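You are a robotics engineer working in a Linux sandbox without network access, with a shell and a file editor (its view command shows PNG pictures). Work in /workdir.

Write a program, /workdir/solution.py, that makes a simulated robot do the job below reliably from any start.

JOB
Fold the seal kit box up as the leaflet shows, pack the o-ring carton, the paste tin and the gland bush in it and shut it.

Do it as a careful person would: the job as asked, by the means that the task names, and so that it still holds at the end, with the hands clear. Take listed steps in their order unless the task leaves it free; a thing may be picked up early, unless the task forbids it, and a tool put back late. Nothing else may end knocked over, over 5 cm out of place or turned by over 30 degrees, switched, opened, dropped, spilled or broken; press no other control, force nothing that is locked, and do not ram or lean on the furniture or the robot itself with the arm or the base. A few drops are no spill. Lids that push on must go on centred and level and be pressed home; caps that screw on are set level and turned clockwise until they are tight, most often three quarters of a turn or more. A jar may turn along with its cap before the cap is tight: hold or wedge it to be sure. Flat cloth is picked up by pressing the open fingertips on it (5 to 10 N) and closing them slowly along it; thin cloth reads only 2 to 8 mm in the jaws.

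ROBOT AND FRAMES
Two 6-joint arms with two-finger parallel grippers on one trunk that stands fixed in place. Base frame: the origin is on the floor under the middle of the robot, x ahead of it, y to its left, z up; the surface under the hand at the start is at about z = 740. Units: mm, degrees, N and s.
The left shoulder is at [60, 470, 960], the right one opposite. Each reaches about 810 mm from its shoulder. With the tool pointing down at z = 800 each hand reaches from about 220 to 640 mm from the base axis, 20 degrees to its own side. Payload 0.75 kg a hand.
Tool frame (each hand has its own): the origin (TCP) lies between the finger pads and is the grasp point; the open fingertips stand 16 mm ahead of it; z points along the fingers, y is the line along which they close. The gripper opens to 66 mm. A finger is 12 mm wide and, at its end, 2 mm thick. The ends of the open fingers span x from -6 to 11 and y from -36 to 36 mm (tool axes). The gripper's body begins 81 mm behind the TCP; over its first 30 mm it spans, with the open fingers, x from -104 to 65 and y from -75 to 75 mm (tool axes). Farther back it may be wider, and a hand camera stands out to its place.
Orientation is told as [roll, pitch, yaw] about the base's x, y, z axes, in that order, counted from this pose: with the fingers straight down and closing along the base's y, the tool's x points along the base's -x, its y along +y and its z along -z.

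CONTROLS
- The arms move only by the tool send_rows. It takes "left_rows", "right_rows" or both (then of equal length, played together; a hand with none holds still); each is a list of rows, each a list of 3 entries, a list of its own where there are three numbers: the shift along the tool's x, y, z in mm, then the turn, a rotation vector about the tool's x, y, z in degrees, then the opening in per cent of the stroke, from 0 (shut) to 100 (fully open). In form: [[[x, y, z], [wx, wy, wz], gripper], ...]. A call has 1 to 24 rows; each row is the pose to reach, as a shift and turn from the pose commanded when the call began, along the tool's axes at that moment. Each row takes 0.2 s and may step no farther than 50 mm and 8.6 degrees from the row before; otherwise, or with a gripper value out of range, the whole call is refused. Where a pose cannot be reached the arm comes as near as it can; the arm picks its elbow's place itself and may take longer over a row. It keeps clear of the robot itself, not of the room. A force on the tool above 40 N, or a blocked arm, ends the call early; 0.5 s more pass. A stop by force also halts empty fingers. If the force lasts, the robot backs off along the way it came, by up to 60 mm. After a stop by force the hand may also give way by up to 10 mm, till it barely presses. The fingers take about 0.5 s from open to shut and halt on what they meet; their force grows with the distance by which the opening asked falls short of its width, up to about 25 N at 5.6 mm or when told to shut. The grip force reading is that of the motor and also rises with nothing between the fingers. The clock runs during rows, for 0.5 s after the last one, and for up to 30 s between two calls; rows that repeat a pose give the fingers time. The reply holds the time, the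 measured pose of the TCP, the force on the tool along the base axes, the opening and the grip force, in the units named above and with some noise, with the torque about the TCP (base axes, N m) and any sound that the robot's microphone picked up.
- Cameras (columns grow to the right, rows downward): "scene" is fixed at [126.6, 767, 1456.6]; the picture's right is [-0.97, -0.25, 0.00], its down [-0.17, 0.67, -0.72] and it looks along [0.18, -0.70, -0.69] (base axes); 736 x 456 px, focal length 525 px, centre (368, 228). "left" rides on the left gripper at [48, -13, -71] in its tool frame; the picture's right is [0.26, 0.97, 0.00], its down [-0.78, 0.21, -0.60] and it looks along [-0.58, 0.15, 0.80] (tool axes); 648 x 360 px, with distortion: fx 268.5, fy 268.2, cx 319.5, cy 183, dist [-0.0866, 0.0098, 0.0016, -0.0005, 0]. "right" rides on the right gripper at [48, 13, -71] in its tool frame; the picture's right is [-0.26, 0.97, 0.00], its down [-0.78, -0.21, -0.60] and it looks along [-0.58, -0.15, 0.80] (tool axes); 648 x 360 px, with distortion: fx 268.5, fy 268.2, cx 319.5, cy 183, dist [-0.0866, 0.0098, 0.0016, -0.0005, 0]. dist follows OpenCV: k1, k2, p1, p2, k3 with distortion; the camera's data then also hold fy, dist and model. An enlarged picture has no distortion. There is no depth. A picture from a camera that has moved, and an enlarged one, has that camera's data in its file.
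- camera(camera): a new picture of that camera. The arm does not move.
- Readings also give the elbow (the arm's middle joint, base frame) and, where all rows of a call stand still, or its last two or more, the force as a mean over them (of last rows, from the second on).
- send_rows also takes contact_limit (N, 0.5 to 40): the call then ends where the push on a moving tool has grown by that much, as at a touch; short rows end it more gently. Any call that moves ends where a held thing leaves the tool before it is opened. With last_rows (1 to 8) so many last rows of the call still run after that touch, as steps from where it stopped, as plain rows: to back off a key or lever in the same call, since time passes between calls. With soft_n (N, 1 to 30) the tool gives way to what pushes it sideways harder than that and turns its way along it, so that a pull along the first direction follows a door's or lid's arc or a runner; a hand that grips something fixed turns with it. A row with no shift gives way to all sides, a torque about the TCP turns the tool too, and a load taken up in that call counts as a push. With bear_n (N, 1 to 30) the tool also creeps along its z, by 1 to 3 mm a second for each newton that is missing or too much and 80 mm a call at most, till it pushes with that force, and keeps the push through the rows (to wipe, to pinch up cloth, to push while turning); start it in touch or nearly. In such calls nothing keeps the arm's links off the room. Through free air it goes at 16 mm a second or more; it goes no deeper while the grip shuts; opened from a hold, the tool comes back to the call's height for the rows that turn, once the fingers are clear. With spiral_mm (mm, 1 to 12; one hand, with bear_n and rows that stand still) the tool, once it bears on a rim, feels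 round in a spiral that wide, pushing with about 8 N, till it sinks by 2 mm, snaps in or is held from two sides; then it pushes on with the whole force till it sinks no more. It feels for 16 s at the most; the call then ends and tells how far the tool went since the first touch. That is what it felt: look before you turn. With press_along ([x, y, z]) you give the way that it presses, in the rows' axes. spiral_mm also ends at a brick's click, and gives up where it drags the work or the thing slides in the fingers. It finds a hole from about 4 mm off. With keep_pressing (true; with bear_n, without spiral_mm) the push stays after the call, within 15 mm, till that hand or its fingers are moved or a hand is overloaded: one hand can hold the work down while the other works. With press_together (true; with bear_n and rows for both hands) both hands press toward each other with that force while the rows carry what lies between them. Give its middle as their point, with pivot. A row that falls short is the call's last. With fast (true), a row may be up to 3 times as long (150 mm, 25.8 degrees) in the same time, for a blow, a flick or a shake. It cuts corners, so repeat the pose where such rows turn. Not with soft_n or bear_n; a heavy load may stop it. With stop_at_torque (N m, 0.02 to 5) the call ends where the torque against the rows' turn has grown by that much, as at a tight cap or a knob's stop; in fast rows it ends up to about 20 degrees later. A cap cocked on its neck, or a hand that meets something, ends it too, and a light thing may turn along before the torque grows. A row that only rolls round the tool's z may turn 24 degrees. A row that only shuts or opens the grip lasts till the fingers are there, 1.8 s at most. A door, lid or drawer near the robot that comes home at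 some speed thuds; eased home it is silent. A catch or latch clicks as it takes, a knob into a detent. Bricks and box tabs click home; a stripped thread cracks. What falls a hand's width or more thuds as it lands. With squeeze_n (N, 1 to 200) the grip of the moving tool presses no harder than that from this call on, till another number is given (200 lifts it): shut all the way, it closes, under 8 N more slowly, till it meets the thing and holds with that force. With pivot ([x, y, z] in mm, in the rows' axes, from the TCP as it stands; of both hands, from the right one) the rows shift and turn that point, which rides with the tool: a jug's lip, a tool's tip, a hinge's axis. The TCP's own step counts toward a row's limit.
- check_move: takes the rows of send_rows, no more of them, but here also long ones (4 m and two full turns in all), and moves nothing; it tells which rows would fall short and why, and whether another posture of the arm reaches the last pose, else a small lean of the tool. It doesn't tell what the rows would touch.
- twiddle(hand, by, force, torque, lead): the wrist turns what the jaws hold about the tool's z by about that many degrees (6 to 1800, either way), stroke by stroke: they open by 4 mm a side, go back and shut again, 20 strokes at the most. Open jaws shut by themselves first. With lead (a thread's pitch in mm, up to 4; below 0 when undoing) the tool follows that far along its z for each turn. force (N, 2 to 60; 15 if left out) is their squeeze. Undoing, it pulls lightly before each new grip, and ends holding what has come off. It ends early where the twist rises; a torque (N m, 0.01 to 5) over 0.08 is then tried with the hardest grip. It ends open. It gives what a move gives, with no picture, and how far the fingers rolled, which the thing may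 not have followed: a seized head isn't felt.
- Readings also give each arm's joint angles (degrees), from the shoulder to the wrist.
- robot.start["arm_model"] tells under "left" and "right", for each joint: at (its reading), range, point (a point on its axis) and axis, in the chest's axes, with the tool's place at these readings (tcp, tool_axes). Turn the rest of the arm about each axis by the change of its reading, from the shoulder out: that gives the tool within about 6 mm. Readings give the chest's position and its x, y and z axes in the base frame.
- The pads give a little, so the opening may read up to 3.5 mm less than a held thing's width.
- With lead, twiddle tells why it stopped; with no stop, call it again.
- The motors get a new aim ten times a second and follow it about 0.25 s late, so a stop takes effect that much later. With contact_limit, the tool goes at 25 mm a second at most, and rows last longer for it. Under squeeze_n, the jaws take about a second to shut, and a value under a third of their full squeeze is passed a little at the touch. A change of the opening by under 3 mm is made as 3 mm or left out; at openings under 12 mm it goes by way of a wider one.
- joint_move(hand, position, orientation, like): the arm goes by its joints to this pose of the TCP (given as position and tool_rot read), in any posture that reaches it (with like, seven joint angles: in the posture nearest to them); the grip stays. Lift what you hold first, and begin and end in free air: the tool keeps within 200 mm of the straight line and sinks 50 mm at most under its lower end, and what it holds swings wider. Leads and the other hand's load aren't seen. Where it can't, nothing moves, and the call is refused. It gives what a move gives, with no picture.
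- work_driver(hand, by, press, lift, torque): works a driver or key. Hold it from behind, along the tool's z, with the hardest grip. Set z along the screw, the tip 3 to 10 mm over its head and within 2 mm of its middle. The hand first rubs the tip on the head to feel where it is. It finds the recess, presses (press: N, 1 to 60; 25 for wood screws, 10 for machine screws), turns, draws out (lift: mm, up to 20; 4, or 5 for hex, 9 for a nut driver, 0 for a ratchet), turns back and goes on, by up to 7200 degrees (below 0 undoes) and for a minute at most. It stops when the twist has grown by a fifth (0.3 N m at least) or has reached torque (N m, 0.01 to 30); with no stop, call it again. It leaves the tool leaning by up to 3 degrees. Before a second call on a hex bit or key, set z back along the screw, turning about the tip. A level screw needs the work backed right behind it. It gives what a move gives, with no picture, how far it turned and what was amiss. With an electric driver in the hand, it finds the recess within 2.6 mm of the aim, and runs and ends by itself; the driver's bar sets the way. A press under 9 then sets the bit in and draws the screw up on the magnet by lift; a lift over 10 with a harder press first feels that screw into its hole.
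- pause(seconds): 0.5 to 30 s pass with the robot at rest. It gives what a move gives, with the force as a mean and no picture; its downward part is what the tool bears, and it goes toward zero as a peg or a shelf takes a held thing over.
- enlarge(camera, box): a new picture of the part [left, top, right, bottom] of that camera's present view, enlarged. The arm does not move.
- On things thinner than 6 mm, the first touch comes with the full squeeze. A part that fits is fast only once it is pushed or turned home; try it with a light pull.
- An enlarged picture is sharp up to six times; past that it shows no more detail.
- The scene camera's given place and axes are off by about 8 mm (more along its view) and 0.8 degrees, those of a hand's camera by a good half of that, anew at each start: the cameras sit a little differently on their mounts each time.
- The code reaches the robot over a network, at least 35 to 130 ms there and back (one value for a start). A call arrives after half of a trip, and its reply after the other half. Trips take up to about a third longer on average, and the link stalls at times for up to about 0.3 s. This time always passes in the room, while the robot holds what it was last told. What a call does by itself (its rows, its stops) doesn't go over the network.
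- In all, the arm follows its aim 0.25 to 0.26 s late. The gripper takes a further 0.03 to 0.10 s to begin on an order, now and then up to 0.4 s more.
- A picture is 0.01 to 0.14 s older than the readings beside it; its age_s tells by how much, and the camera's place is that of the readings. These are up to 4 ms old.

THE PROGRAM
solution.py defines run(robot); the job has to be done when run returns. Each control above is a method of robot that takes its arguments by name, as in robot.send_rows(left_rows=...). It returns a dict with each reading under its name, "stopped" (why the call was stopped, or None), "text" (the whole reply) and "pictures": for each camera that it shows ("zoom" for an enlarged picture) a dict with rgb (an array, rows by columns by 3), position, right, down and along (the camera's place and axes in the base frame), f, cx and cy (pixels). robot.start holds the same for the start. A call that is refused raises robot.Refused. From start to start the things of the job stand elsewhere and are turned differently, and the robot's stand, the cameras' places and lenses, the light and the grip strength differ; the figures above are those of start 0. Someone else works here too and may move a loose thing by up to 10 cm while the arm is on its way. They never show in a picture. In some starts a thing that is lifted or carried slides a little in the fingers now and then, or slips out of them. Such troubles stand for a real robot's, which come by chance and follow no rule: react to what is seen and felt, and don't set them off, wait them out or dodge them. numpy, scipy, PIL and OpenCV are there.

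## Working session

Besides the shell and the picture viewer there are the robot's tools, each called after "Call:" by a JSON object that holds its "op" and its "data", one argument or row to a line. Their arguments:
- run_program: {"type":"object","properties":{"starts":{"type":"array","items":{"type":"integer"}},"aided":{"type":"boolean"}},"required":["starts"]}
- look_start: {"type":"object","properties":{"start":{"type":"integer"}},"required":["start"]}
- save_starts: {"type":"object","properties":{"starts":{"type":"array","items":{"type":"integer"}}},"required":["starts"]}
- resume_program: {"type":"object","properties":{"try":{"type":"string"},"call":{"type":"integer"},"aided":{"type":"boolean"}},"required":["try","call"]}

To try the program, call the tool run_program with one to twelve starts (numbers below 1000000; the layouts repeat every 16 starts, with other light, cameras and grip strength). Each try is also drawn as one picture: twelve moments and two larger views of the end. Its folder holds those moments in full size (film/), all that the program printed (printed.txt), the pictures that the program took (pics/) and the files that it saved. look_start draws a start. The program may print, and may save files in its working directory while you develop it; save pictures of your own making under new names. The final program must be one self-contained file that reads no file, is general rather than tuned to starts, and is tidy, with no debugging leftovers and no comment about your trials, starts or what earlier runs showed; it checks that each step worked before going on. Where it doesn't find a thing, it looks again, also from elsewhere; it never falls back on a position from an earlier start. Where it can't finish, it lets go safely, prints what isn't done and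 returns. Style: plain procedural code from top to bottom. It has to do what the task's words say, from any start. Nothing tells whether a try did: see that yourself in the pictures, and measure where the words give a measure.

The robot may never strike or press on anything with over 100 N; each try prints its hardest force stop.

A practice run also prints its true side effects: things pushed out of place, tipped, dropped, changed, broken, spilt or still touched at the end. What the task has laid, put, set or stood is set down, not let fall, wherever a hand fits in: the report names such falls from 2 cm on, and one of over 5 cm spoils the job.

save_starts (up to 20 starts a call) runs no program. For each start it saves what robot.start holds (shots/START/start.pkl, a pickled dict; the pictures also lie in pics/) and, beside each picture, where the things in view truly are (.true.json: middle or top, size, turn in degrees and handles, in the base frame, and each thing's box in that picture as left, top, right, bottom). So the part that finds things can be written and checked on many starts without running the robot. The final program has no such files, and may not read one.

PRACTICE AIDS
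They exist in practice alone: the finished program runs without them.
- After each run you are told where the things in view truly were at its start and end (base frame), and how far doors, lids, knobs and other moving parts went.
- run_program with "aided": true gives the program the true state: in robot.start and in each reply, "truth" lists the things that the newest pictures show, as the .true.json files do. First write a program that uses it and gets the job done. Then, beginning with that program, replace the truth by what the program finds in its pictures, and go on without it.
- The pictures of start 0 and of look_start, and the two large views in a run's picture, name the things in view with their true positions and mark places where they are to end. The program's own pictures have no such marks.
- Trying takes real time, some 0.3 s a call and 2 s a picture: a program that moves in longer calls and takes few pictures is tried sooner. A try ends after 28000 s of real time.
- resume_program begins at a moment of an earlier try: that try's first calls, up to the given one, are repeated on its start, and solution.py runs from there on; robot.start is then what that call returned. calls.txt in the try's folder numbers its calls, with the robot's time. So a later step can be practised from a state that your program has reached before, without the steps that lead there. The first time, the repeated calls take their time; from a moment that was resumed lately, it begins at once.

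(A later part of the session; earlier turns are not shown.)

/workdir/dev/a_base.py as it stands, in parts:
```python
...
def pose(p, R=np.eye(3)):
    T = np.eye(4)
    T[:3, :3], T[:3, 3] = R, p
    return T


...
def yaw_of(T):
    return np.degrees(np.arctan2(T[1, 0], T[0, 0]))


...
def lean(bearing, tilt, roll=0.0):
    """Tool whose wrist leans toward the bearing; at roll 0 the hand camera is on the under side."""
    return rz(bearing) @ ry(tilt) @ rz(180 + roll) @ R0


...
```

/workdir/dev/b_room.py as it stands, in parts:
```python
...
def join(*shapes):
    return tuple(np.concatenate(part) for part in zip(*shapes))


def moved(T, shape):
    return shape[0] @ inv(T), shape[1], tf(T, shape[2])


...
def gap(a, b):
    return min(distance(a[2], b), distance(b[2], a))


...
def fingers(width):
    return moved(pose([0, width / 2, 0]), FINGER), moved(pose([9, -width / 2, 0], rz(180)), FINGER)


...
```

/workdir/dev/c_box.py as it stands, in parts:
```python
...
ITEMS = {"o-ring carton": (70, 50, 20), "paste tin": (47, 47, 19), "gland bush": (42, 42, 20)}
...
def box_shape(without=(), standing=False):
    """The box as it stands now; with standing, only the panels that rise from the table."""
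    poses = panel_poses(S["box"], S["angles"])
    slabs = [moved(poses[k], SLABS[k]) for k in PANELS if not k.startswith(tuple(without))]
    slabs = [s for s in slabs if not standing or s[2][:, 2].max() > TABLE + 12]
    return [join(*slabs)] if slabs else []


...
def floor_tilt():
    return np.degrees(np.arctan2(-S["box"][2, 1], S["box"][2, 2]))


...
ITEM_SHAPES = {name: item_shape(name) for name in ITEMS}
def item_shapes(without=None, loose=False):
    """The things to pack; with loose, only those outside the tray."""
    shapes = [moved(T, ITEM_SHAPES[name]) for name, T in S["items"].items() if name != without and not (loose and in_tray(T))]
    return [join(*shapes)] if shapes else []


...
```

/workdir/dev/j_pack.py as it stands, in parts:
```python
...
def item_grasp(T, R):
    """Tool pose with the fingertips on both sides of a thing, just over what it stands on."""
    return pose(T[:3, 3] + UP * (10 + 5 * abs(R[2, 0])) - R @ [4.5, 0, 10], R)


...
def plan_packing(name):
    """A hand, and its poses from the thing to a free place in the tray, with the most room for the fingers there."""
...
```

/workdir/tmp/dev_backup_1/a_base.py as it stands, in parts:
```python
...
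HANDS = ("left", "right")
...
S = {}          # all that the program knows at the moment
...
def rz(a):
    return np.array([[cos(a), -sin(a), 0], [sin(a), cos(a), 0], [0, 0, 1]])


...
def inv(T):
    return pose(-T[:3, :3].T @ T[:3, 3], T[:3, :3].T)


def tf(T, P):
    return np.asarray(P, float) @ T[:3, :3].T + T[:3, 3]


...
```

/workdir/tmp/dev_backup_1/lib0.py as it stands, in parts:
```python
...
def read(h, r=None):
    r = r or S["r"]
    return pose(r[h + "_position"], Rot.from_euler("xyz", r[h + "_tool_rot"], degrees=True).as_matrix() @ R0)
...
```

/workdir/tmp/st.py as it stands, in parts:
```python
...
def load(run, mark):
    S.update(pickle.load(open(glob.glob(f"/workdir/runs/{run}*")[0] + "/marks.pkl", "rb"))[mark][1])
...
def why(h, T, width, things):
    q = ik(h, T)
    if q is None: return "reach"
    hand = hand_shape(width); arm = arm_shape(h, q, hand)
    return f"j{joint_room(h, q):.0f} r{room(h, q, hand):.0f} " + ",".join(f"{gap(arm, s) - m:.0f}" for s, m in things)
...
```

```bash
cd /workdir; cat dev/h_front.py dev/i_lid.py dev/j_pack.py dev/k_job.py
```

```text
# ---------------------------------------------------------------- the front wall

STRIP = ("front", "top", "inner")
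INSIDE_SPOTS = [(0, 20), (-30, 30), (30, 30), (0, 45), (-30, 50)]


def strip_angles():
    return np.array([S["angles"].get(k, 0.0) for k in STRIP])


def on_strip(angles, u, radius, out=0.0):
    """In the box's frame: a point off the inner wall's outer face, at a distance from its crease."""
    return tf(panel_poses(np.eye(4), dict(zip(STRIP, angles)))["inner"], [u, -139.4 - radius, -out])


def across(point, tilt, hold, finger, width):
    """Pose astride the front wall, tilted outward, with the outer (1) or inner (-1) fingertip at a point of the box."""
    return jaw(S["box"] @ pose(NONE, rz(-90)), rz(90) @ point, -tilt, hold, finger, width)


def plan_strip(poses, width, tilts, spots):
    """The right hand's way of doing a run of poses, and the left hand's hold on the floor meanwhile."""
    things = [(s, 2) for s in box_shape(STRIP, True)] + [(s, 3) for s in item_shapes()]
    for cant in (0, 14, -14, 26, -26):
        for tilt in tilts:
            for u in spots:
                for side in (1, -1):
                    qs = postures("right", poses(u, tilt, (side, cant)), width, things)
                    holder = qs and plan_holder("left", INSIDE_SPOTS, swept("right", qs, width))
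                    if holder:
                        return u, tilt, (side, cant), holder
    return None


def raise_front():
    """With a finger under its end, swing the front strip up against the sides."""
    start = strip_angles()

    def at(u, tilt, hold, share, out=0.0):
        bent = start + (np.array([93, 16, 16]) - start) * [min(1.0, share * 1.15), share, share]
        edge, slope = on_strip(bent, u, 51.2, out), max(bent.sum(), 90 - tilt)
        under = min(20.0, (on_strip(start, u, 51.2)[2] - 4) / sin(max(start.sum(), 90 - tilt)))
        return across(edge + under * np.array([0, cos(slope), -sin(slope)]), tilt, hold, 1, 66)

    def before(*way):
        return pose(-12 * S["box"][:3, 1]) @ at(*way, 0)

    def poses(*way):
        return [raised(before(*way), 35), before(*way)] + [at(*way, s) for s in (0, 0.3, 0.6, 1)]
    *way, holder = with_room(lambda: plan_strip(poses, 66, (40, 48, 30), (0, -25, 25, -50, 50)))
    h = "right"
    hold_down("left", holder, 27)
    go(h, ik(h, raised(before(*way), 35)), 100)
    settle(h)
    play({h: through(h, [before(*way)] + [at(*way, s) for s in np.linspace(0, 1, 17)])})
    print("raised", tr())
    take_readings(S["robot"].pause(seconds=15))
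    play({h: through(h, [at(*way, s) for s in np.linspace(1, 0.5, 7)] + [at(*way, 0.5, 10), at(*way, 0.5, 10) @ pose([0, 0, -35])])})
    lift_off("left")


def roll_front():
    """The inner finger rolls the inner wall over the ears while the outer one backs the front wall; then they clamp it home."""
    start, wide = strip_angles(), 34.0
    knots = np.array([start, [91, *start[1:] + 5], [91, 45, start[2] + 14], [91, 90, start[2] + 20]])

    def over(u, tilt, hold, stage, out=0.0):
        bent = [np.interp(stage, range(4), k) for k in knots.T]
        return across(on_strip(bent, u, 12, out + np.interp(stage, [0, 0.8, 1, 2], [16, 6, 4, 2])), tilt, hold, -1, wide)

    def down(u, tilt, hold, stage):
        width, height, lean_by = (np.interp(stage, range(4), k) for k in ([wide - 4, 27, 27, 24], [45, 38, 26, 15], [1, 0.8, 0.3, 0]))
        return across(np.array([u, np.interp(stage, [0, 1], [-90, -81]), height - width * sin(tilt * lean_by)]), tilt * lean_by, hold, 1, width), width

    def poses(*way):
        return [raised(over(*way, 0, 12), 45)] + [over(*way, s) for s in range(4)] + [down(*way, s)[0] for s in range(4)]
    *way, holder = with_room(lambda: plan_strip(poses, wide, (24,), (0,)))
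    h = "right"
    hold_down("left", holder, 28)
    go(h, ik(h, raised(over(*way, 0, 12), 45)), wide / 0.66)
    settle(h)
    play({h: through(h, [over(*way, 0, 12)] + [over(*way, s) for s in np.linspace(0, 1, 8)], step=8)})
    finger = [4.5, -way[2][0] * wide / 2, 16]
    show(h, "over", finger); mark("over")
    for stage, force in zip((1.2, 1.5, 1.8, 2.1, 2.4, 2.7, 3, 3, 3, 3), (6, 9, 11, 12, 13, 14, 16, 19, 22, 25)):
        push = S["box"][:3, :3] @ rx(np.interp(stage, [1, 2, 3], [45, 18, 5])) @ (-UP * force)
        play({h: [(ik(h, over(*way, stage)), wide / 0.66, push)] * 2})
        show(h, f"f{force}", finger)
        if tf(inv(S["box"]) @ here(h), finger)[2] < 46:
            break
    for stages in np.linspace(0, 3, 13)[1:].reshape(4, 3):
        play({h: [(ik(h, T), (w - 1) / 0.66, -UP * np.interp(s, [0, 1, 2], [force * 0.5, 3, 0])) for s in stages for T, w in [down(*way, s)]]})
        show(h, "down")
    T = aimed(h)
    for rise in (3, 7, 11, 15, 19, 23):
        play({h: [(ik(h, raised(T, rise)), 0, UP * rise / 3)] * 3}, squeeze_n=200)
        show(h, f"up{rise}")
        if S[h]["width"] < 9.5:
            break
    for z, f in ((rise * 0.6, 2), (rise * 0.3, 8), (0, 14)):
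        play({h: [(ik(h, raised(T, z)), 0, -UP * f)] * 3})
        show(h, f"seat{f}")
    mark("clamp")
    play({h: [(ik(h, T), 0, -UP * 6)] * 2 + [(ik(h, T), 40, NONE)] * 4 + through(h, [T @ pose([0, 0, -60])], 40)})
    show(h, "free")
    lift_off("left")


def press_ridge():
    """Press on top of the double wall till its tabs are home."""
    def plan():
        for tilt in (0, 12, -12, 22, -22):
            for h in HANDS[::-1]:
                for side in (1, -1):
                    T = jaw(S["box"], [0, -77, 55 + SKIN], tilt, (side, 0), 1, 0)
                    qs = postures(h, [raised(T, 25), T], 0, neighbours(STRIP + ("far front", "near front")))
                    if qs:
                        return h, qs
    h, qs = with_room(plan)
    go(h, qs[0], 0)
    play({h: through(h, [raised(fk(h, qs[1]), 7)], step=6)})
    settle(h)
    for f in (0, 5, 10, 15, 20, 24, 28):
        play({h: [(qs[1], 0, -UP * f)] * 3})
        show(h, f"ridge{f}")
    take_readings(S["robot"].pause(seconds=15))
    show(h, "held")
    lift_off(h)
    return h


# ---------------------------------------------------------------- the back wall and the lid

def plan_rock(turns):
    """A hold on the double front wall with which the tray can be turned about the back wall's crease."""
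    for cant in (0, 14, -14, 26, -26):
        for h in HANDS:
            for u in (0, -35, 35):
                for side in (1, -1):
                    T = across(np.array([u, -78, 26]), 0, (side, cant), 1, 0)
                    grasp = inv(S["box"]) @ T
                    things = [(s, 4) for s in item_shapes()]
                    ends = [rocked(S["box"], a) @ grasp @ pose([0, 0, -50]) for a in (0, turns[-1])]
                    way = np.concatenate([np.linspace(a, b, 6) for a, b in zip((0, *turns), turns)])
                    if postures(h, [rocked(S["box"], a) @ grasp for a in way], 10, things) and postures(h, ends, 34, things):
                        return h, grasp
    return None


def rock(turns, seconds=0):
    """Take the tray by its double wall and turn it about the back wall's crease, which is kept down on the table."""
    h, grasp = with_room(lambda: plan_rock(turns))
    start = S["box"]
    crease = tf(start, [0, 81.6, 0])

    def rows(a, b, force):
        poses = [rocked(start, c) @ grasp for c in np.linspace(a, b, int(abs(b - a) / 4) + 2)]
        return [(ik(h, T), 0, np.r_[-UP * force, np.cross(crease - tf(T, TIP), -UP * force) / 1000]) for T in poses]

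    park(OTHER[h])
    go(h, ik(h, start @ grasp @ pose([0, 0, -50])), 34 / 0.66)
    play({h: through(h, [start @ grasp @ pose([0, 0, -35])], step=8)})
    settle(h)
    play({h: through(h, [start @ grasp], step=7) + [(ik(h, start @ grasp), 0, NONE)] * 4}, squeeze_n=200)
    print("rock: width", S[h]["width"], tr())
    play({h: rows(0, turns[0], 3)})
    print("turned", S[h]["width"], tr())
    if seconds:
        take_readings(S["robot"].pause(seconds=seconds))
        print("held", S[h]["width"], tr()); snap()
        play({h: rows(turns[0], turns[1], 1)})
        print("eased", S[h]["width"], tr())
    S["box"] = rocked(start, turns[-1])
    S["angles"]["back"] = turns[-1] if seconds else S["angles"]["back"]
    T = aimed(h)
    play({h: [(S[h]["aim"], 34 / 0.66, NONE)] * 4 + through(h, [T @ pose([0, 0, -50])], 34 / 0.66)})
    return h


LID = ("back", "lid", "flap", "far wing", "near wing")


def on_lid(back, lid, out=3.0):
    """In the box's frame: a point off the lid's outer face, near its front."""
    return tf(panel_poses(np.eye(4), {"back": back, "lid": lid})["lid"], [0, 257, -out])


def on_flap(lid, flap, out=4.5):
    """In the box's frame: a point off the flap's outer face, with the back wall upright."""
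    return tf(panel_poses(np.eye(4), {"back": 90, "lid": lid, "flap": flap})["flap"], [0, 309, -out])


def plan_shut():
    """The left hand's way of pushing the lid over, and the right hand's hold on the front wall and way of tucking the flap."""
    back, lid, flap = (S["angles"].get(k, 0.0) for k in ("back", "lid", "flap"))
    stages = [(back, lid, 30), (back, lid, 14), (max(back, 60), lid, 6), (88, lid + 6, 4), (90, max(lid, 30)), (90, 56),
              (90, 66), (90, 73), (90, 80), (90, 90)]
    tucks = [on_flap(56, min(flap, 90), 30), on_flap(56, min(flap, 90), 12), on_flap(56, 102), on_flap(66, 102), on_flap(73, 102), on_flap(79, 99)]
    things = [(s, 3) for s in item_shapes()]
    for tilt, other in ((0, 0), (12, 0), (-12, 0), (0, 12), (0, -12), (12, 12), (-12, -12), (22, 12), (-22, -12)):
        for side in (1, -1):
            poses = [S["box"] @ tip_at(on_lid(*stage), ry(-tilt) @ rx(-cant) @ lean(0, 0, 90 * side))
                     for stage, cant in zip(stages, (50, 50, 48, 42, 40, 38, 38, 38, 38, 25))]
            qs = postures("left", poses, 0, things)
            for turned in (1, -1) if qs else ():
                T = jaw(S["box"], [0, -81, 54 + SKIN], other, (turned, 40), 1, 0)
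                pushes = [tip_at(tf(S["box"], p), T[:3, :3]) for p in tucks]
                hold = postures("right", [raised(T, 25), T], 0, things + swept("left", qs[4:6], 0))
                if hold and all(postures("right", [P], 0, things + swept("left", [q], 0)) for P, q in zip(pushes, [qs[5]] * 2 + qs[5:])):
                    return poses, hold, pushes
    return None


def shut_lid():
    """The left hand pushes the lid over while the right one holds the front wall, and then tucks the flap in behind it."""
    poses, hold, pushes = with_room(plan_shut)
    h, o = "left", "right"
    go(o, hold[0], 0)
    play({o: through(o, [raised(fk(o, hold[1]), 7)], step=6)})
    settle(o)
    play({o: [(hold[1], 0, -UP * f) for f in (0, 0, 4, 8, 12, 12)]})
    show(o, "hold")
    go(h, ik(h, poses[0]), 0)
    settle(h)
    for i, T in enumerate(poses[1:6]):
        play({h: through(h, [T], step=8, push=-UP * np.interp(i, [2, 4], [0, 2]))})
        show(h, f"lid{i}", TIP)
    mark("half")
    lift_off(o)
    play({o: through(o, pushes[:2], step=8)})
    show(o, "before", TIP)
    play({o: through(o, pushes[2:3], step=4)})
    show(o, "tucked", TIP); snap(150)
    for T, P in zip(poses[6:9], pushes[3:]):
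        A, B = aimed(h), aimed(o)
        play({h: [(ik(h, blend(A, T, s)), 0, -2 * UP) for s in np.linspace(0, 1, 6)[1:]],
              o: [(ik(o, blend(B, P, s)), 0, NONE) for s in np.linspace(0, 1, 6)[1:]]})
        show(h, "down", TIP); show(o, "down", TIP)
    mark("guided")
    lift_off(o)
    show(h, "free", TIP)
    for f in (2, 5, 9, 14, 19, 24):
        play({h: through(h, [poses[-1]], step=5, push=-UP * f) + [(ik(h, poses[-1]), 0, -UP * f)] * 2})
        show(h, f"home{f}", TIP)
    mark("home")
    take_readings(S["robot"].pause(seconds=20))
    show(h, "held", TIP)
    lift_off(h)
    show(h, "off", TIP)


# ---------------------------------------------------------------- packing

# For each thing: the squeeze that it is held with, and where in the tray it may go.
PACKING = {"o-ring carton": (7, [(u, v) for u in (-34, -42, -26) for v in (4, 20, -12, 32)]),
           "paste tin": (12, [(u, v) for u in (36, 44, 28) for v in (32, 38, 24)]),
           "gland bush": (12, [(u, v) for u in (36, 44, 28, 16, 0, -20) for v in (-26, -34, -18)])}
SLACK = 9           # how much wider than a thing the fingers open in the tray


def item_grasp(T, R):
    """Tool pose with the fingertips on both sides of a thing, just over what it stands on."""
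    return pose(T[:3, 3] + UP * (10 + 5 * abs(R[2, 0])) - R @ [4.5, 0, 10], R)


def carry_poses(A, B):
    """From a grasp up, over the tray's walls and down to another."""
    high = [pose(T[:3, 3] - T[:3, 2] * (TABLE + 85 - T[2, 3]) / -T[2, 2], T[:3, :3]) for T in (A, B)]
    return [A, *(blend(*high, s) for s in np.linspace(0, 1, 7)), B]


def plan_packing(name):
    """A hand, and its poses from the thing to a free place in the tray, with the most room for the fingers there."""
    start, width = S["items"][name], ITEMS[name][1]
    around = box_shape() + item_shapes(name)
    things, fingers_open = [(s, 3) for s in around], join(*fingers(width + SLACK))
    square = ITEMS[name][0] != width
    for h in HANDS[::-1]:
        for tilt in (0, 14, 26, 36):
            for roll in (0, 180):
                bearings = yaw_of(start) + np.array([0, 180]) if square else homeward(h, start[:3, 3]) + np.array([0, 30, -30, 60, -60, 90, -90])
                picks = [(b, T) for b in bearings for T in [item_grasp(start, lean(b, tilt, roll))] if postures(h, [T, T @ pose([0, 0, -40])], 66, things)]
                places = []
                for spot in PACKING[name][1] if picks else ():
                    for bearing in yaw_of(S["box"]) + np.arange(0, 360, 15):
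                        end = pose(tf(S["box"], [*spot, CARD]), rz(bearing))
                        T, body = item_grasp(end, lean(bearing, tilt, roll)), moved(end, ITEM_SHAPES[name])
                        q = ik(h, T)
                        if q is not None and joint_room(h, q) > 3 and (np.abs(tf(inv(S["box"]), body[2])[:, :2] - [0, 2]) < [71, 61]).all():
                            places.append((min(gap(join(moved(T, fingers_open), body), s) for s in around), end, T))
                for clear, end, T in sorted(places, key=lambda p: -p[0])[:25]:
                    for _, A in picks if clear > (4 if tilt < 30 else 2.5) else ():
                        if postures(h, carry_poses(A, T), width + SLACK, [(s, 2) for s in around]):
                            return h, carry_poses(A, T), end
    return None


def find_item(name):
    """Look for a thing where it was last seen, then all over the bench; tell whether it was found."""
    last, views = S["items"].pop(name, pose([420, -130, TABLE])), []
    spots = [last[:2, 3], last[:2, 3], (300, -140), (450, -150), (590, -150), (450, 20), S["box"][:2, 3], (300, 20)]
    for i, spot in enumerate(spots):
        views += survey("left" if i == 1 or spot[1] > 0 and i else "right", spot, 280 if i < 2 else 340)
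        barred = [S["fixtures"][1][0]] + item_shapes()
        area = np.r_[last[:2, 3] - 25, last[:2, 3] + 25] if i == 0 else (190, -380, 740, 330)
        T, score = seek(name, views, area, barred=barred) if views else (None, 0)
        note("item", name, i, T if T is None else T[:2, 3], score)
        if score > (0.5 if i < 3 else 0.35):
            S["items"][name] = raised(T, CARD * in_tray(T))
            return True
    return False


def is_packed(name):
    """Whether a thing lies on the tray's floor, clear of where the wings and the tuck flap go."""
    body = moved(inv(S["box"]) @ S["items"][name], ITEM_SHAPES[name])
    return (np.abs(body[2][:, :2] - [0, 4]) < [75, 69]).all()


def move_item(name):
    """Take a thing and set it down in the tray."""
    h, poses, end = with_room(lambda: plan_packing(name))
    width = ITEMS[name][1]
    park(OTHER[h])
    go(h, ik(h, poses[0] @ pose([0, 0, -60])), 100)
    start = S["items"][name]
    T, score = seek(name, [take_picture(h)], np.r_[start[:2, 3] - 20, start[:2, 3] + 20], start[2, 3])
    note("over", name, T[:2, 3] - start[:2, 3], score)
    if score < 0.3 or apart(T, start)[0] > 5:
        return
    play({h: through(h, [poses[0] @ pose([0, 0, -28])], step=8)})
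    settle(h)
    play({h: through(h, poses[:1], step=6)})
    play({h: [(S[h]["aim"], 0, NONE)] * 8}, resume=0, squeeze_n=PACKING[name][0])
    note("grasp", name, S[h]["width"])
    held = abs(S[h]["width"] - width + 1) < 5
    for leg in (poses[1:2], poses[2:-1], [poses[-1] @ pose([0, 0, -26])], poses[-1:]):
        if held and leg[0] is poses[-1]:
            settle(h)
        held = held and play({h: through(h, leg, step=6 if len(leg) == 1 else 14)}, resume=0) and S[h]["width"] > width - 8
    note("carried", held, S[h]["width"])
    if held:
        S["items"][name] = end
    let_go(h, width + SLACK - 1, 70)


def pack(name):
    for _ in range(6):
        if not find_item(name):
            raise Failed(f"the {name} was not found")
        if is_packed(name):
            return
        move_item(name)
        look("right", "floor")
    raise Failed(f"the {name} could not be packed")


# ---------------------------------------------------------------- the job

EARS = ("far back ear", "near back ear", "far front ear", "near front ear")


def fold_sides():
    fold_flap("far", 148, 85)
    mark("far")
    S["wish"] = (395, 200, 3)
    fold_flap("near", 148, 85)


def fold_ears():
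    S["wish"] = (370, 210, 5)
    for key in EARS:
        peak = 148
        for _ in range(4):
            look(fold_ear(key, peak), key)
            short = 80 - S["angles"][key]
            if short <= 0:
                break
            peak = min(162, peak + 4 + 1.5 * short * (short < 20))
        else:
            raise Failed(f"the {key} does not stay in")


def fold_front():
    start_crease("inner")
    mark("started")
    raise_front()
    look("right", "front")
    mark("raised")
    S["wish"] = (345, 60, 20)
    roll_front()
    look("right", "inner")
    mark("rolled")
    look(press_ridge(), "inner")


def fold_back():
    S["wish"] = (390, 70, 3)
    look(rock((96, 56), 20), "back")
    mark("rocked")
    for key, peak, least in (("far wing", 150, 83), ("near wing", 150, 83), ("flap", 138, 74)):
        fold_flap(key, peak, least)
        mark(key)
    look(rock((-floor_tilt(),)), "back")


def pack_all():
    for name in ITEMS:
        pack(name)
        mark(name)


def shut_box():
    shut_lid()
    look("left", "lid")


STEPS = (find_blank, find_things, fold_sides, fold_ears, fold_front, fold_back, pack_all, shut_box)
```

```bash
cd /workdir; cat dev/z_dev.py; cat tmp/sim.py; cat tmp/st.py; cat tmp/p.sh; cat dev/fake.py
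```

```text
import pickle, copy, base64, faulthandler, sys, os
np.set_printoptions(precision=1, suppress=True, linewidth=170)
_print = print
def note(*a):
    with open("notes.txt", "a") as f: _print(*a, file=f)
print = note
class Dev:
    """Wraps the robot: numbers the calls, keeps the replies, and saves checkpoints."""
    def __init__(s, robot, n0=0, limit=900):
        faulthandler.dump_traceback_later(limit, exit=True, file=sys.__stderr__)
        s.r, s.n, s.start, s.Refused, s.last, s.marks, s.truth = robot, n0, robot.start, robot.Refused, robot.start, {}, {}
        s.note(robot.start); s.log = []
    def note(s, r):
        s.fresh = {t["name"].replace("seal kit box ", ""): t for t in r.get("truth", [])}; s.truth.update(s.fresh)
    def __getattr__(s, k):
        f = getattr(s.r, k)
        def g(**kw):
            r = f(**kw); s.n += 1; s.last = r; s.note(r)
            if k == "send_rows":
                for h in HANDS:
                    if h + "_rows" in kw: s.log.append(dict(n=s.n, h=h, told=S[h]["told"].copy(), rows=kw[h + "_rows"], T=read_pose(h, r), j=r[h + "_joint angles"], F=r[h + "_contact_force"], M=r[h + "_torque"], stopped=r["stopped"], aim=S[h]["aim"], drag=S[h]["drag"]))
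                pickle.dump(s.log, open("log.pkl", "wb"))
            for line in r["text"].split("\n"):
                if any(w in line for w in ("sound", "click", "thud", "hear")): print("  SOUND", s.n, line)
            return r
        return g
def mark(name):
    d = S["robot"]; d.marks[name] = (d.n, copy.deepcopy({k: v for k, v in S.items() if k != "robot"}))
    pickle.dump(d.marks, open("marks.pkl", "wb")); print("MARK", name, "call", d.n)
def restore(robot, limit=900):
    n, st = pickle.loads(base64.b64decode(STATE)); S.update(st); S["robot"] = Dev(robot, n, limit)
    for h in HANDS: S[h].setdefault("trim", NONE); S[h].setdefault("unsure", False)
SHORT = {"left side": "near", "right side": "far", "left front ear": "nearF", "right front ear": "farF", "left back ear": "nearB", "right back ear": "farB", "front wall": "front", "wall top": "top", "inner wall": "inner", "back wall": "back", "lid": "lid", "lid flap": "flap", "left lid wing": "nearW", "right lid wing": "farW"}
def tr():
    f = S["robot"].fresh; b = f.get("seal kit box")
    return " ".join(f"{SHORT[k]}={t['now']:.1f}" for k, t in sorted(f.items()) if k in SHORT and abs(t["now"]) > 0.5) + (f" box {b['centre']} {b['yaw']} t{b['tilt']}" if b else "")
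def true_box():
    b = S["robot"].truth["seal kit box"]; return pose([b["centre"][0], b["centre"][1], TABLE], rz(b["yaw"]))
def show(h, tag="", tip=(4.5, 0, 16)):
    B = inv(S["box"]); a, m = tf(B @ aimed(h), tip), tf(B @ here(h), tip)
    print(f"#{S['robot'].n}", tag, h[0], "at", m, "err", m - a, "F", B[:3, :3] @ S[h]["force"], "w", S[h]["width"], "|", tr())
def snap(size=300):
    sc = S["robot"].start["pictures"].get("scene") or S["scene"]
    d = tf(S["box"], [0, 30, 40]) - sc["position"]; z = d @ sc["along"]
    x, y = sc["f"] * (d @ sc["right"]) / z + sc["cx"], sc["f"] * (d @ sc["down"]) / z + sc["cy"]
    w = size * sc["f"] / z; hh = w * 0.62
    x, y = np.clip(x, w, 736 - w), np.clip(y, hh, 456 - hh)
    S["robot"].enlarge(camera="scene", box=[int(x - w), int(y - hh), int(x + w), int(y + hh)]); print("  snap", S["robot"].n, tr())
def at(p, R, tip=(4.5, 0, 16)):
    R = S["box"][:3, :3] @ R
    return pose(tf(S["box"], p) - R @ tip, R)
OFFS = {12: ([0.29, -0.37, 0.29, 0.54, -1.18, -0.15], [-1.94, -1.01, 0.82, 5.13, 0.03, -1.57]), 8: ([-1.4, -0.38, 0.56, 3.21, -0.4, -0.62], [1.17, -0.41, 0.04, -2.27, -1.48, 3.08])}
def dev_begin(robot, st, limit=600):
    begin(Dev(robot, 0, limit)); S["scene"] = {k: v for k, v in robot.start["pictures"]["scene"].items() if k != "rgb"}
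    for h, o in zip(HANDS, OFFS[st]): S[h]["offset"] = np.array(o); rebase(h)
    S["fixtures"], S["angles"] = [], {}
    S["box"] = {12: pose([312, 55, 740], rz(-3.4)), 8: pose([327, 69, 740], rz(11))}[st]
def rebox():
    t = S["robot"].fresh; b = t["seal kit box"]; S["box"] = pose([*b["centre"][:2], 740], rz(b["yaw"]))
LONG = {"left side": "near", "right side": "far", "left front ear": "near front ear", "right front ear": "far front ear", "left back ear": "near back ear", "right back ear": "far back ear", "front wall": "front", "wall top": "top", "inner wall": "inner", "back wall": "back", "lid": "lid", "lid flap": "flap", "left lid wing": "near wing", "right lid wing": "far wing"}
def sync():
    """Takes box pose and angles from the truth."""
    t = S["robot"].fresh; S.setdefault("fixtures", []); S.setdefault("angles", {})
    for k, n in LONG.items():
        if k in t: S["angles"][n] = t[k]["now"]
    if "seal kit box" in t:
        b = t["seal kit box"]; S["box"] = pose([*b["centre"][:2], 740], rz(b["yaw"]))
def ang(k): sync(); return S["angles"].get(k, 0.0)
def pick(h, runs, width, things=None):
    for r in runs:
        qs = postures(h, r, width, [(other_arm(h), 15)] if things is None else things)
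        if qs: return qs
    raise Failed("no pose")
def sync():
    t = S["robot"].fresh; S.setdefault("fixtures", []); S.setdefault("angles", {}); S.setdefault("items", {})
    for k, n in LONG.items():
        if k in t: S["angles"][n] = t[k]["now"]
    for k in ITEMS:
        if k in t: S["items"][k] = pose([*t[k]["centre"][:2], t[k]["foot_top_z"][0]], rz(t[k]["yaw"]))
    P = panel_poses(np.eye(4), S["angles"]); a, b = [], []
    for k, n in LONG.items():
        if k in t and "ear" not in n and "wing" not in n: a.append(tf(P[n], [*PANELS[n][1], 1.5])); b.append(t[k]["pivot"])
    if "seal kit box" in t: a.append([0, 0, 1.5]); b.append(t["seal kit box"]["centre"])
    if len(a) >= 2:
        a, b = np.array(a), np.array(b)
        tilt = t["seal kit box"]["tilt"] if "seal kit box" in t else floor_tilt()
        R = np.eye(4) if tilt < 4 else inv(P["lid"])
        if tilt >= 4: R = pose([0, 0, 0]) @ R
        a = tf(R, a)[:, :2]; b = b[:, :2]; A, B = a - a.mean(0), b - b.mean(0)
        yaw = np.degrees(np.arctan2((A[:, 0] * B[:, 1] - A[:, 1] * B[:, 0]).sum(), (A * B).sum()))
        S["box"] = pose([*(b.mean(0) - rz(yaw)[:2, :2] @ a.mean(0)), 740], rz(yaw)) @ R
def where(): return f"box {S['box'][:3, 3]} {np.degrees(np.arctan2(S['box'][1, 0], S['box'][0, 0])):.1f} tilt {floor_tilt():.1f}"
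def look(h, key=None):
    T = aimed(h)
    for up in (110, 80, 50, 20):
        q = ik(h, pose([0, 0, up]) @ T)
        if q is not None and joint_room(h, q) > 3: go(h, q); break
    S["robot"].camera(camera=h); sync()
    if key and {v: k for k, v in LONG.items()}[key] not in S["robot"].fresh or len(S["robot"].fresh) < 8: S["robot"].camera(camera="scene"); sync()
    print("look", S["robot"].n, where(), {k: v for k, v in S["angles"].items() if abs(v) > 1.5})

_take_picture = take_picture
def take_picture(h, *a):
    v = _take_picture(h, *a); d = S["robot"]
    rec = {k: x for k, x in v.items() if k not in ("rgb", "free")}
    rec.update(png=cv2.imencode(".png", v["rgb"])[1], width=S[h]["width"], n=d.n, truth=d.fresh, tag=S.get("tag"), state={k: copy.deepcopy(S[k]) for k in ("box", "angles", "items", "left", "right")})
    pickle.dump(rec, open(f"view_{d.n:04d}.pkl", "wb"))
    return v
"""Planning only: runs the job on a layout with ideal arms and an ideal box."""
exec(open('/workdir/tmp/st.py').read())
import json, time
LEAF=json.load(open("/workdir/tmp/leaf.json"))
def nothing(*a,**k): pass
mark=show=snap=nothing; tr=lambda:""; _p=print; print=nothing; LOG=[]
def note(*a):
    if a[0]=="drag to": LOG.append(f"[{S['step']}>{a[1].astype(int).tolist()},{a[2]}]")
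def follow(targets,resume,**k):
    for h in targets:
        S[h]["q"]=S[h]["aim"]; S[h]["width"]=max(S.get("thick",2),S[h]["grip"]*.66)
        if joint_room(h,S[h]["q"])<-4: LOG.append(f"!JOINT{h[0]}:{S['step']}")
    return True
take_readings=nothing
class R:
    def pause(s,seconds): pass
def look(h,key):
    for o in (h,OTHER[h]): park(o)
    a=S["angles"]
    if key=="inner" and a["front"]<10: a.update(inner=19,top=1)
    elif key=="front": a.update(front=55,top=9,inner=22)
    elif key=="inner": a.update({"front":90,"top":90,"inner":89,"far":90,"near":90,"far front ear":90,"near front ear":90})
    elif key in FLAPS: a[key]=22 if a[key]<16 else max(a[key],87)
    elif key=="back" and floor_tilt()>5: S["box"]=rocked(footing(),37); a["back"]=37
    elif "ear" in key: a[key]=87
def find_item(name): return True
take_picture=nothing
def seek(name,*a,**k): S["thick"]=ITEMS[name][1]; return S["items"][name],1
_lg=let_go
def let_go(*a): S["thick"]=2; _lg(*a)
for f in ("edge_stroke","overfold","fold_ear","raise_front","roll_front","press_ridge","rock","move_item","shut_lid"):
    def wrap(g,f=f):
        def w(*a): S["step"]=f[:6]+(":"+"".join(x[0] for x in a[0].split()) if a and isinstance(a[0],str) else ""); return g(*a)
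        return w
    globals()[f]=wrap(globals()[f])
def setup(st):
    S.clear(); r=R(); r.start=pickle.load(open(f'/workdir/shots/{st}/start.pkl','rb')); S["robot"]=r
    S.update(robot=r,angles=dict.fromkeys(PANELS,0.0),spare=0,step="")
    for h in HANDS: S[h]=dict(offset=np.zeros(6),base=np.eye(4),q=PARKED[h],width=66,grip=100,force=NONE); rebase(h)
    th={t["name"]:t for c in ("scene","left","right") for t in json.load(open(f"/workdir/shots/{st}/pics/000_{c}.true.json"))["things"]}
    P=lambda t:pose([*t["centre"][:2],740],rz(t["yaw"]))
    S["box"]=P(th["seal kit box"]); S["items"]={k:P(th[k]) for k in ITEMS}
    S["fixtures"]=fixture_shapes(pose([*LEAF[str(st)][:2],740],rz(LEAF[str(st)][2])),pose(np.array(th["jack ram"]["centre"])*[1,1,0]+[80,-10,769])); S["left end"]=box_shape()[0][2][:,1].max()
if __name__=="__main__":
  for st in map(int,sys.argv[1:]):
    setup(st); LOG.clear(); t=time.time()
    try:
        for step in STEPS[2:]: step()
        res="ok"
    except Failed as e:
        res=f"FAIL {S['step']} {e} at {footing()[:2,3]} {yaw_of(footing()):.0f}"; pickle.dump({k:v for k,v in S.items() if k!="robot"},open(f"/workdir/tmp/fail{st}.pkl","wb"))
    _p(st,res,f"{time.time()-t:.0f}s"," ".join(LOG),flush=True)
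import sys, pickle, glob
exec("".join(open(f).read() for f in sorted(glob.glob("/workdir/dev/[a-y]_*.py"))))
np.set_printoptions(precision=1, suppress=True, linewidth=200)
note = print
def load(run, mark):
    S.update(pickle.load(open(glob.glob(f"/workdir/runs/{run}*")[0] + "/marks.pkl", "rb"))[mark][1])
def parked():
    for h in HANDS:
        spot = np.array([300, -260 * SIDE[h], 1010]); S[h]["aim"] = ik(h, tip_at(spot, lean(homeward(h, spot), 15)))
def why(h, T, width, things):
    q = ik(h, T)
    if q is None: return "reach"
    hand = hand_shape(width); arm = arm_shape(h, q, hand)
    return f"j{joint_room(h, q):.0f} r{room(h, q, hand):.0f} " + ",".join(f"{gap(arm, s) - m:.0f}" for s, m in things)
def views(run, tag=None):
    """Saved views of a run, with the state of that moment."""
    out = []
    for f in sorted(glob.glob(f"/workdir/runs/{run}/view_*.pkl")):
        r = pickle.load(open(f, "rb"))
        if tag is None or r["tag"] == tag: out.append(r)
    return out
def revive(r, state=True):
    if state: S.update(pickle.loads(pickle.dumps(r["state"])))
    for h in HANDS: S[h].setdefault("base", np.eye(4))
    h = r["hand"]; S[h]["width"] = r["width"]; S[h]["q"] = r["q"]
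    pic = {k: v for k, v in r.items() if k not in ("png", "state", "truth")}; pic["rgb"] = cv2.imdecode(r["png"], 1)
    return as_view(h, pic)
def dots(im, px, col=(0, 0, 255), r=1):
    for p in np.clip(px, -99, 2999): cv2.circle(im, (int(round(p[0])), int(round(p[1]))), r, col, -1)
def sheet(ims, cols, path="/workdir/tmp/a.png", size=None):
    ims = [cv2.resize(i, size or (ims[0].shape[1], ims[0].shape[0]), interpolation=cv2.INTER_AREA) for i in ims]
    ims += [ims[0] * 0] * (-len(ims) % cols)
    cv2.imwrite(path, np.vstack([np.hstack(ims[i:i + cols]) for i in range(0, len(ims), cols)])[..., ::-1])
#!/bin/bash
# p.sh RUN [names to drop] : compact view of a run's prints
sed -E "s/ (${2:-zzz})=[-0-9.]+//g; s/ box \[([-0-9.]+), ([-0-9.]+), [-0-9.]+\]/ @\1,\2/; s/ \{.*//" /workdir/runs/$1_*/notes.txt | cut -c1-${3:-220}
"""Offline stand-in for the robot: ideal arms, no contact; catches hangs and bad rows."""
import sys, pickle, numpy as np, json, os
from scipy.spatial.transform import Rotation as Rot
os.chdir("/workdir/tmp")
ns = {}; exec(compile(open("/workdir/solution.py").read(), "solution.py", "exec"), ns)
st = int(sys.argv[1])
class Fake:
    class Refused(Exception): pass
    def __init__(s):
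        s.start = pickle.load(open(f"/workdir/shots/{st}/start.pkl", "rb"))
        s.start["truth"] = [t for c in ("scene", "left", "right") for t in json.load(open(f"/workdir/shots/{st}/pics/000_{c}.true.json"))["things"]]
        s.r = dict(s.start); s.n = 0; s.T = None
    def send_rows(s, **kw):
        s.n += 1; r = dict(s.r); S = ns["S"]
        for h in ("left", "right"):
            rows = kw.get(h + "_rows"); P = np.eye(4)
            assert len(rows or []) <= 24
            for p, w, g in rows or []:
                T = ns["pose"](p, ns["rv"](w)); d, a = ns["apart"](T, P); P = T
                assert d <= 50 and a <= 8.6 and 0 <= g <= 100, (d, a, g)
            q = S[h]["aim"] - S[h]["offset"]; P = ns["fk"](h, q)
            if (q < ns["LIMITS"][:, 0]).any() or (q > ns["LIMITS"][:, 1]).any(): print("UNREACHABLE", h, P[:3, 3], q)
            r[h + "_position"] = P[:3, 3].tolist(); r[h + "_width"] = max(2.0, S[h]["grip"] * .66)
            r[h + "_tool_rot"] = Rot.from_matrix(P[:3, :3] @ ns["R0"]).as_euler("xyz", degrees=True).tolist()
            r[h + "_joint angles"] = np.insert(q, 2, 0).tolist()
        r['stopped'] = None; s.r = r; return r
    def camera(s, camera): s.n += 1; return dict(s.r)
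    def pause(s, seconds): s.n += 1; return dict(s.r)
    def enlarge(s, camera, box): s.n += 1; return dict(s.r, pictures={"zoom": s.start["pictures"][camera]})
def fake_look(h, key=None):
    S = ns["S"]; a = S["angles"].get(key, 0)
    if key == "inner": S["angles"].update([dict(front=0, top=1, inner=19), dict(front=55, top=9, inner=22), dict(front=90, top=90, inner=90)][int(a > 5) + int(a > 20)])
    elif key in ("far", "near", "far wing", "near wing", "flap"): S["angles"][key] = 22 if a < 16 else max(a, 80)
    elif key == "back": S["angles"][key] = 54
    elif key: S["angles"][key] = 87
    q = ns["ik"](h, ns["pose"]([0, 0, 50]) @ ns["aimed"](h))
    if q is not None: ns["go"](h, q)
ns["look"] = fake_look; _sync = ns["sync"]; ns["sync"] = lambda: _sync() if "items" not in ns["S"] else None
f = Fake(); ns["run"](f); print("calls", f.n)
```

```bash
cd /workdir; (timeout 500 python3 tmp/sim.py 12 0 1 2 > tmp/o1.txt 2>&1 &) ; timeout 500 python3 tmp/sim.py 3 4 5 6 > tmp/o2.txt 2>&1; sleep 5; cat tmp/o1.txt tmp/o2.txt
```

```text
12 FAIL move_i:oc there is no place on the bench where the hands can do the next step at [390.  70.] 3 129s [edge_s:n>[395, 200],3] [fold_e:fbe>[370, 210],5] [roll_f>[360, 60],20] [rock>[390, 70],3]
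0 FAIL move_i:oc there is no place on the bench where the hands can do the next step at [390.  70.] 3 94s [edge_s:n>[395, 200],3] [fold_e:fbe>[370, 210],5] [roll_f>[360, 60],20] [rock>[390, 70],3]
1 FAIL move_i:oc there is no place on the bench where the hands can do the next step at [390. 110.] 3 57s [edge_s:n>[395, 220],3] [fold_e:fbe>[370, 210],5] [roll_f>[345, 80],26] [rock>[390, 110],3]
2 FAIL move_i:oc there is no place on the bench where the hands can do the next step at [390.  70.] 3 37s [edge_s:n>[395, 200],3] [fold_e:fbe>[370, 210],5] [roll_f>[345, 80],14] [rock>[390, 70],3]
3 FAIL move_i:oc there is no place on the bench where the hands can do the next step at [390.  70.] 3 135s [edge_s:n>[395, 200],3] [fold_e:fbe>[370, 210],5] [roll_f>[360, 60],20] [rock>[390, 70],3]
4 FAIL move_i:oc there is no place on the bench where the hands can do the next step at [390.  70.] 3 113s [edge_s:n>[380, 200],3] [overfo:n>[395, 200],9] [fold_e:fbe>[370, 210],5] [roll_f>[360, 60],20] [rock>[375, 70],3] [overfo:fw>[374, 69],9] [edge_s:nw>[389, 70],3]
5 FAIL move_i:oc there is no place on the bench where the hands can do the next step at [390.  70.] 3 113s [edge_s:n>[395, 200],3] [fold_e:fbe>[370, 210],5] [roll_f>[360, 60],20] [rock>[390, 70],3]
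```

```bash
cd /workdir; cat > tmp/t.py <<'E'
exec(open('/workdir/tmp/st.py').read())
for st in (12,1,2):
    S.update(pickle.load(open(f'/workdir/tmp/fail{st}.pkl','rb')))
    print(st, S["box"][:3,3], floor_tilt(), {k:round(v) for k,v in S["angles"].items()})
    name="o-ring carton"
    start, width = S["items"][name], ITEMS[name][1]
    print({k:(T[:2,3],round(yaw_of(T))) for k,T in S["items"].items()})
    around = box_shape() + item_shapes(name)
    things=[(s,3) for s in around]
    for h in HANDS:
        for tilt in (0,26):
            print(h,tilt,[why(h,item_grasp(start,lean(yaw_of(start)+b,tilt,roll)),66,things) for b in (0,180) for roll in (0,180)])
            out=[]
            for b in range(0,360,90):
                end=pose(tf(S["box"],[-34,4,3]),rz(b+yaw_of(S["box"])))
                T=item_grasp(end,lean(b+yaw_of(S["box"]),tilt,0))
                out.append(why(h,T,59,things)+"|%.1f"%min(gap(join(moved(T, join(*fingers(59))), moved(end, ITEM_SHAPES[name])), s) for s in around))
            print("   ",out)
E
timeout 100 python3 tmp/t.py
```

```text
12 [390.  70. 740.] -1.0945079942133048e-15 {'floor': 0, 'front': 90, 'top': 90, 'inner': 89, 'back': 37, 'lid': 0, 'flap': 87, 'far': 90, 'far front ear': 90, 'far back ear': 87, 'far wing': 87, 'near': 90, 'near front ear': 90, 'near back ear': 87, 'near wing': 87}
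{'o-ring carton': (array([ 492., -113.]), -86), 'paste tin': (array([ 343., -240.]), -52), 'gland bush': (array([ 261., -166.]), -93)}
left 0 ['reach', 'reach', 'reach', 'reach']
    ['j27 r72 1,170|0.0', 'j26 r83 -2,160|0.0', 'j26 r83 1,170|0.0', 'j27 r83 -2,178|0.0']
left 26 ['reach', 'reach', 'reach', 'reach']
    ['j14 r48 1,188|0.0', 'j17 r48 -4,213|-0.8', 'j31 r48 -2,152|0.0', 'j9 r48 -2,141|0.0']
right 0 ['j13 r80 66,113', 'j14 r80 52,113', 'j14 r80 52,113', 'j13 r80 66,113']
    ['reach|0.0', 'reach|0.0', 'reach|0.0', 'reach|0.0']
right 26 ['j21 r45 95,94', 'j21 r55 95,93', 'reach', 'reach']
    ['reach|0.0', 'reach|-0.8', 'j8 r48 -2,152|0.0', 'j15 r48 -2,141|0.0']
1 [390. 110. 740.] -1.0945079942133048e-15 {'floor': 0, 'front': 90, 'top': 90, 'inner': 89, 'back': 37, 'lid': 0, 'flap': 87, 'far': 90, 'far front ear': 90, 'far back ear': 87, 'far wing': 87, 'near': 90, 'near front ear': 90, 'near back ear': 87, 'near wing': 87}
{'o-ring carton': (array([ 258., -134.]), -31), 'paste tin': (array([469., -13.]), -44), 'gland bush': (array([ 492., -104.]), -167)}
left 0 ['reach', 'reach', 'reach', 'reach']
    ['j32 r72 1,94|0.0', 'j31 r83 -1,98|0.0', 'j31 r83 1,94|0.0', 'j32 r83 -1,98|0.0']
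left 26 ['reach', 'reach', 'j9 r-22 84,171', 'j10 r-36 84,171']
    ['j20 r48 1,76|0.0', 'j16 r48 -4,115|-0.8', 'j26 r48 -2,108|0.0', 'j17 r48 -1,74|0.0']
right 0 ['j29 r19 90,156', 'j29 r11 90,155', 'j29 r11 90,155', 'j29 r19 90,156']
    ['reach|0.0', 'reach|0.0', 'reach|0.0', 'reach|0.0']
right 26 ['j37 r5 104,133', 'j36 r-6 104,110', 'j37 r-22 84,171', 'j36 r-36 84,171']
    ['reach|0.0', 'reach|-0.8', 'reach|0.0', 'j7 r48 -1,74|0.0']
2 [390.  70. 740.] -1.0945079942133048e-15 {'floor': 0, 'front': 90, 'top': 90, 'inner': 89, 'back': 37, 'lid': 0, 'flap': 87, 'far': 90, 'far front ear': 90, 'far back ear': 87, 'far wing': 87, 'near': 90, 'near front ear': 90, 'near back ear': 87, 'near wing': 87}
{'o-ring carton': (array([ 477., -101.]), -79), 'paste tin': (array([ 578., -107.]), -140), 'gland bush': (array([300., -82.]), -5)}
left 0 ['reach', 'reach', 'reach', 'reach']
    ['j27 r72 1,88|0.0', 'j26 r83 -2,108|0.0', 'j26 r83 1,88|0.0', 'j27 r83 -2,100|0.0']
left 26 ['reach', 'reach', 'reach', 'reach']
    ['j14 r48 1,97|0.0', 'j17 r48 -4,124|-0.8', 'j31 r48 -2,78|0.0', 'j9 r48 -2,58|0.0']
right 0 ['j14 r14 61,25', 'j15 r-3 42,25', 'j15 r-3 42,25', 'j14 r14 61,25']
    ['reach|0.0', 'reach|0.0', 'reach|0.0', 'reach|0.0']
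right 26 ['j20 r-22 80,20', 'j20 r-32 80,20', 'reach', 'reach']
    ['reach|0.0', 'reach|-0.8', 'j8 r48 -2,78|0.0', 'j15 r48 -2,58|0.0']
```

```bash
cd /workdir; python3 - <<'E'
p='dev/j_pack.py'; s=open(p).read()
s=s.replace("around = box_shape() + item_shapes(name)","around = box_shape(standing=True) + item_shapes(name)")
open(p,'w').write(s)
E
cat > tmp/t.py <<'E'
exec(open('/workdir/tmp/st.py').read())
import time
for st in (12,1,2,0,3,4,5):
    S.update(pickle.load(open(f'/workdir/tmp/fail{st}.pkl','rb')))
    for name in ITEMS:
        t=time.time(); p=plan_packing(name)
        if p:
            h,poses,end=p; print(st,name,S["items"][name][:2,3],h,"tilt",round(np.degrees(np.arccos(-poses[0][2,2]))),tf(inv(S["box"]),end[:3,3]),round(yaw_of(inv(S["box"])@end)),f"{time.time()-t:.1f}s"); S["items"][name]=end
        else: print(st,name,S["items"][name][:2,3],None,f"{time.time()-t:.1f}s")
E
timeout 300 python3 tmp/t.py
```

```text
12 o-ring carton [ 492. -113.] right tilt 14 [-26.   4.   3.] -75 0.1s
12 paste tin [ 343. -240.] right tilt 26 [36. 24.  3.] -135 0.2s
12 gland bush [ 261. -166.] left tilt 26 [ 36. -34.   3.] 120 0.8s
1 o-ring carton [ 258. -134.] right tilt 14 [-26. -12.   3.] -105 0.1s
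1 paste tin [469. -13.] left tilt 14 [36. 24.  3.] 0 0.3s
1 gland bush [ 492. -104.] None 0.5s
2 o-ring carton [ 477. -101.] right tilt 14 [-26.   4.   3.] -165 0.1s
2 paste tin [ 578. -107.] right tilt 36 [36. 38.  3.] -150 0.1s
2 gland bush [300. -82.] left tilt 14 [ 28. -34.   3.] 120 0.7s
0 o-ring carton [ 228. -128.] right tilt 14 [-26. -12.   3.] -75 0.1s
0 paste tin [ 409. -207.] right tilt 26 [28. 32.  3.] -135 0.1s
0 gland bush [ 439. -111.] None 0.7s
3 o-ring carton [ 402. -280.] right tilt 14 [-26.   4.   3.] -75 0.1s
3 paste tin [ 345. -177.] right tilt 26 [36. 24.  3.] -135 0.1s
3 gland bush [ 680. -222.] None 0.2s
4 o-ring carton [ 437. -105.] right tilt 14 [-26.   4.   3.] -75 0.1s
4 paste tin [ 241. -223.] right tilt 26 [36. 24.  3.] -135 0.1s
4 gland bush [ 380. -261.] None 0.6s
5 o-ring carton [ 274. -108.] right tilt 14 [-26.   4.   3.] -75 0.1s
5 paste tin [ 496. -179.] right tilt 26 [36. 24.  3.] -135 0.2s
5 gland bush [ 637. -136.] None 0.4s
```

```bash
cd /workdir; (timeout 560 python3 tmp/sim.py 12 0 1 2 7 8 9 10 > tmp/o1.txt 2>&1 &) ; timeout 560 python3 tmp/sim.py 3 4 5 6 11 13 14 15 > tmp/o2.txt 2>&1; sleep 10; cat tmp/o1.txt tmp/o2.txt
```

```text
12 ok 9s [edge_s:n>[395, 200],3] [fold_e:fbe>[370, 210],5] [roll_f>[360, 60],20] [rock>[390, 70],3]
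0 ok 90s [edge_s:n>[395, 200],3] [fold_e:fbe>[370, 210],5] [roll_f>[360, 60],20] [rock>[390, 70],3] [move_i:gb>[360, 29],9]
1 FAIL move_i:gb there is no place on the bench where the hands can do the next step at [390. 110.] 3 208s [edge_s:n>[395, 220],3] [fold_e:fbe>[370, 210],5] [roll_f>[345, 80],26] [rock>[390, 110],3]
2 ok 9s [edge_s:n>[395, 200],3] [fold_e:fbe>[370, 210],5] [roll_f>[345, 80],14] [rock>[390, 70],3]
7 ok 20s [edge_s:n>[395, 240],3] [fold_e:fbe>[370, 230],5] [raise_>[355, 230],5] [roll_f>[330, 140],20] [rock>[390, 110],-9] [move_i:pt>[375, 90],-9] [move_i:gb>[390, 110],-9]
3 FAIL move_i:gb there is no place on the bench where the hands can do the next step at [390.  70.] 3 17s [edge_s:n>[395, 200],3] [fold_e:fbe>[370, 210],5] [roll_f>[360, 60],20] [rock>[390, 70],3]
4 ok 148s [edge_s:n>[380, 200],3] [overfo:n>[395, 200],9] [fold_e:fbe>[370, 210],5] [roll_f>[360, 60],20] [rock>[375, 70],3] [overfo:fw>[374, 69],9] [edge_s:nw>[389, 70],3] [move_i:gb>[344, 10],3]
5 FAIL move_i:gb there is no place on the bench where the hands can do the next step at [390.  70.] 3 73s [edge_s:n>[395, 200],3] [fold_e:fbe>[370, 210],5] [roll_f>[360, 60],20] [rock>[390, 70],3]
6 ok 51s [edge_s:n>[380, 200],3] [overfo:n>[395, 200],-3] [fold_e:fbe>[370, 210],5] [fold_e:nfe>[355, 210],-1] [roll_f>[360, 60],20] [rock>[375, 70],3] [edge_s:nw>[390, 70],3] [move_i:gb>[359, 30],9]
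11 ok 87s [edge_s:n>[395, 200],3] [fold_e:fbe>[370, 210],5] [roll_f>[345, 60],14] [rock>[390, 70],3] [move_i:gb>[359, 30],9]
13 ok 9s [edge_s:n>[395, 200],3] [fold_e:fbe>[370, 210],5] [roll_f>[360, 60],20] [rock>[390, 70],3]
14 ok 11s [edge_s:n>[380, 220],3] [overfo:n>[395, 219],-3] [fold_e:fbe>[370, 210],5] [roll_f>[345, 100],26] [rock>[375, 90],3] [edge_s:nw>[390, 89],3] [move_i:gb>[375, 89],3]
15 ok 7s [edge_s:n>[395, 200],3] [fold_e:fbe>[370, 210],5] [roll_f>[360, 80],26] [rock>[405, 70],3]
```

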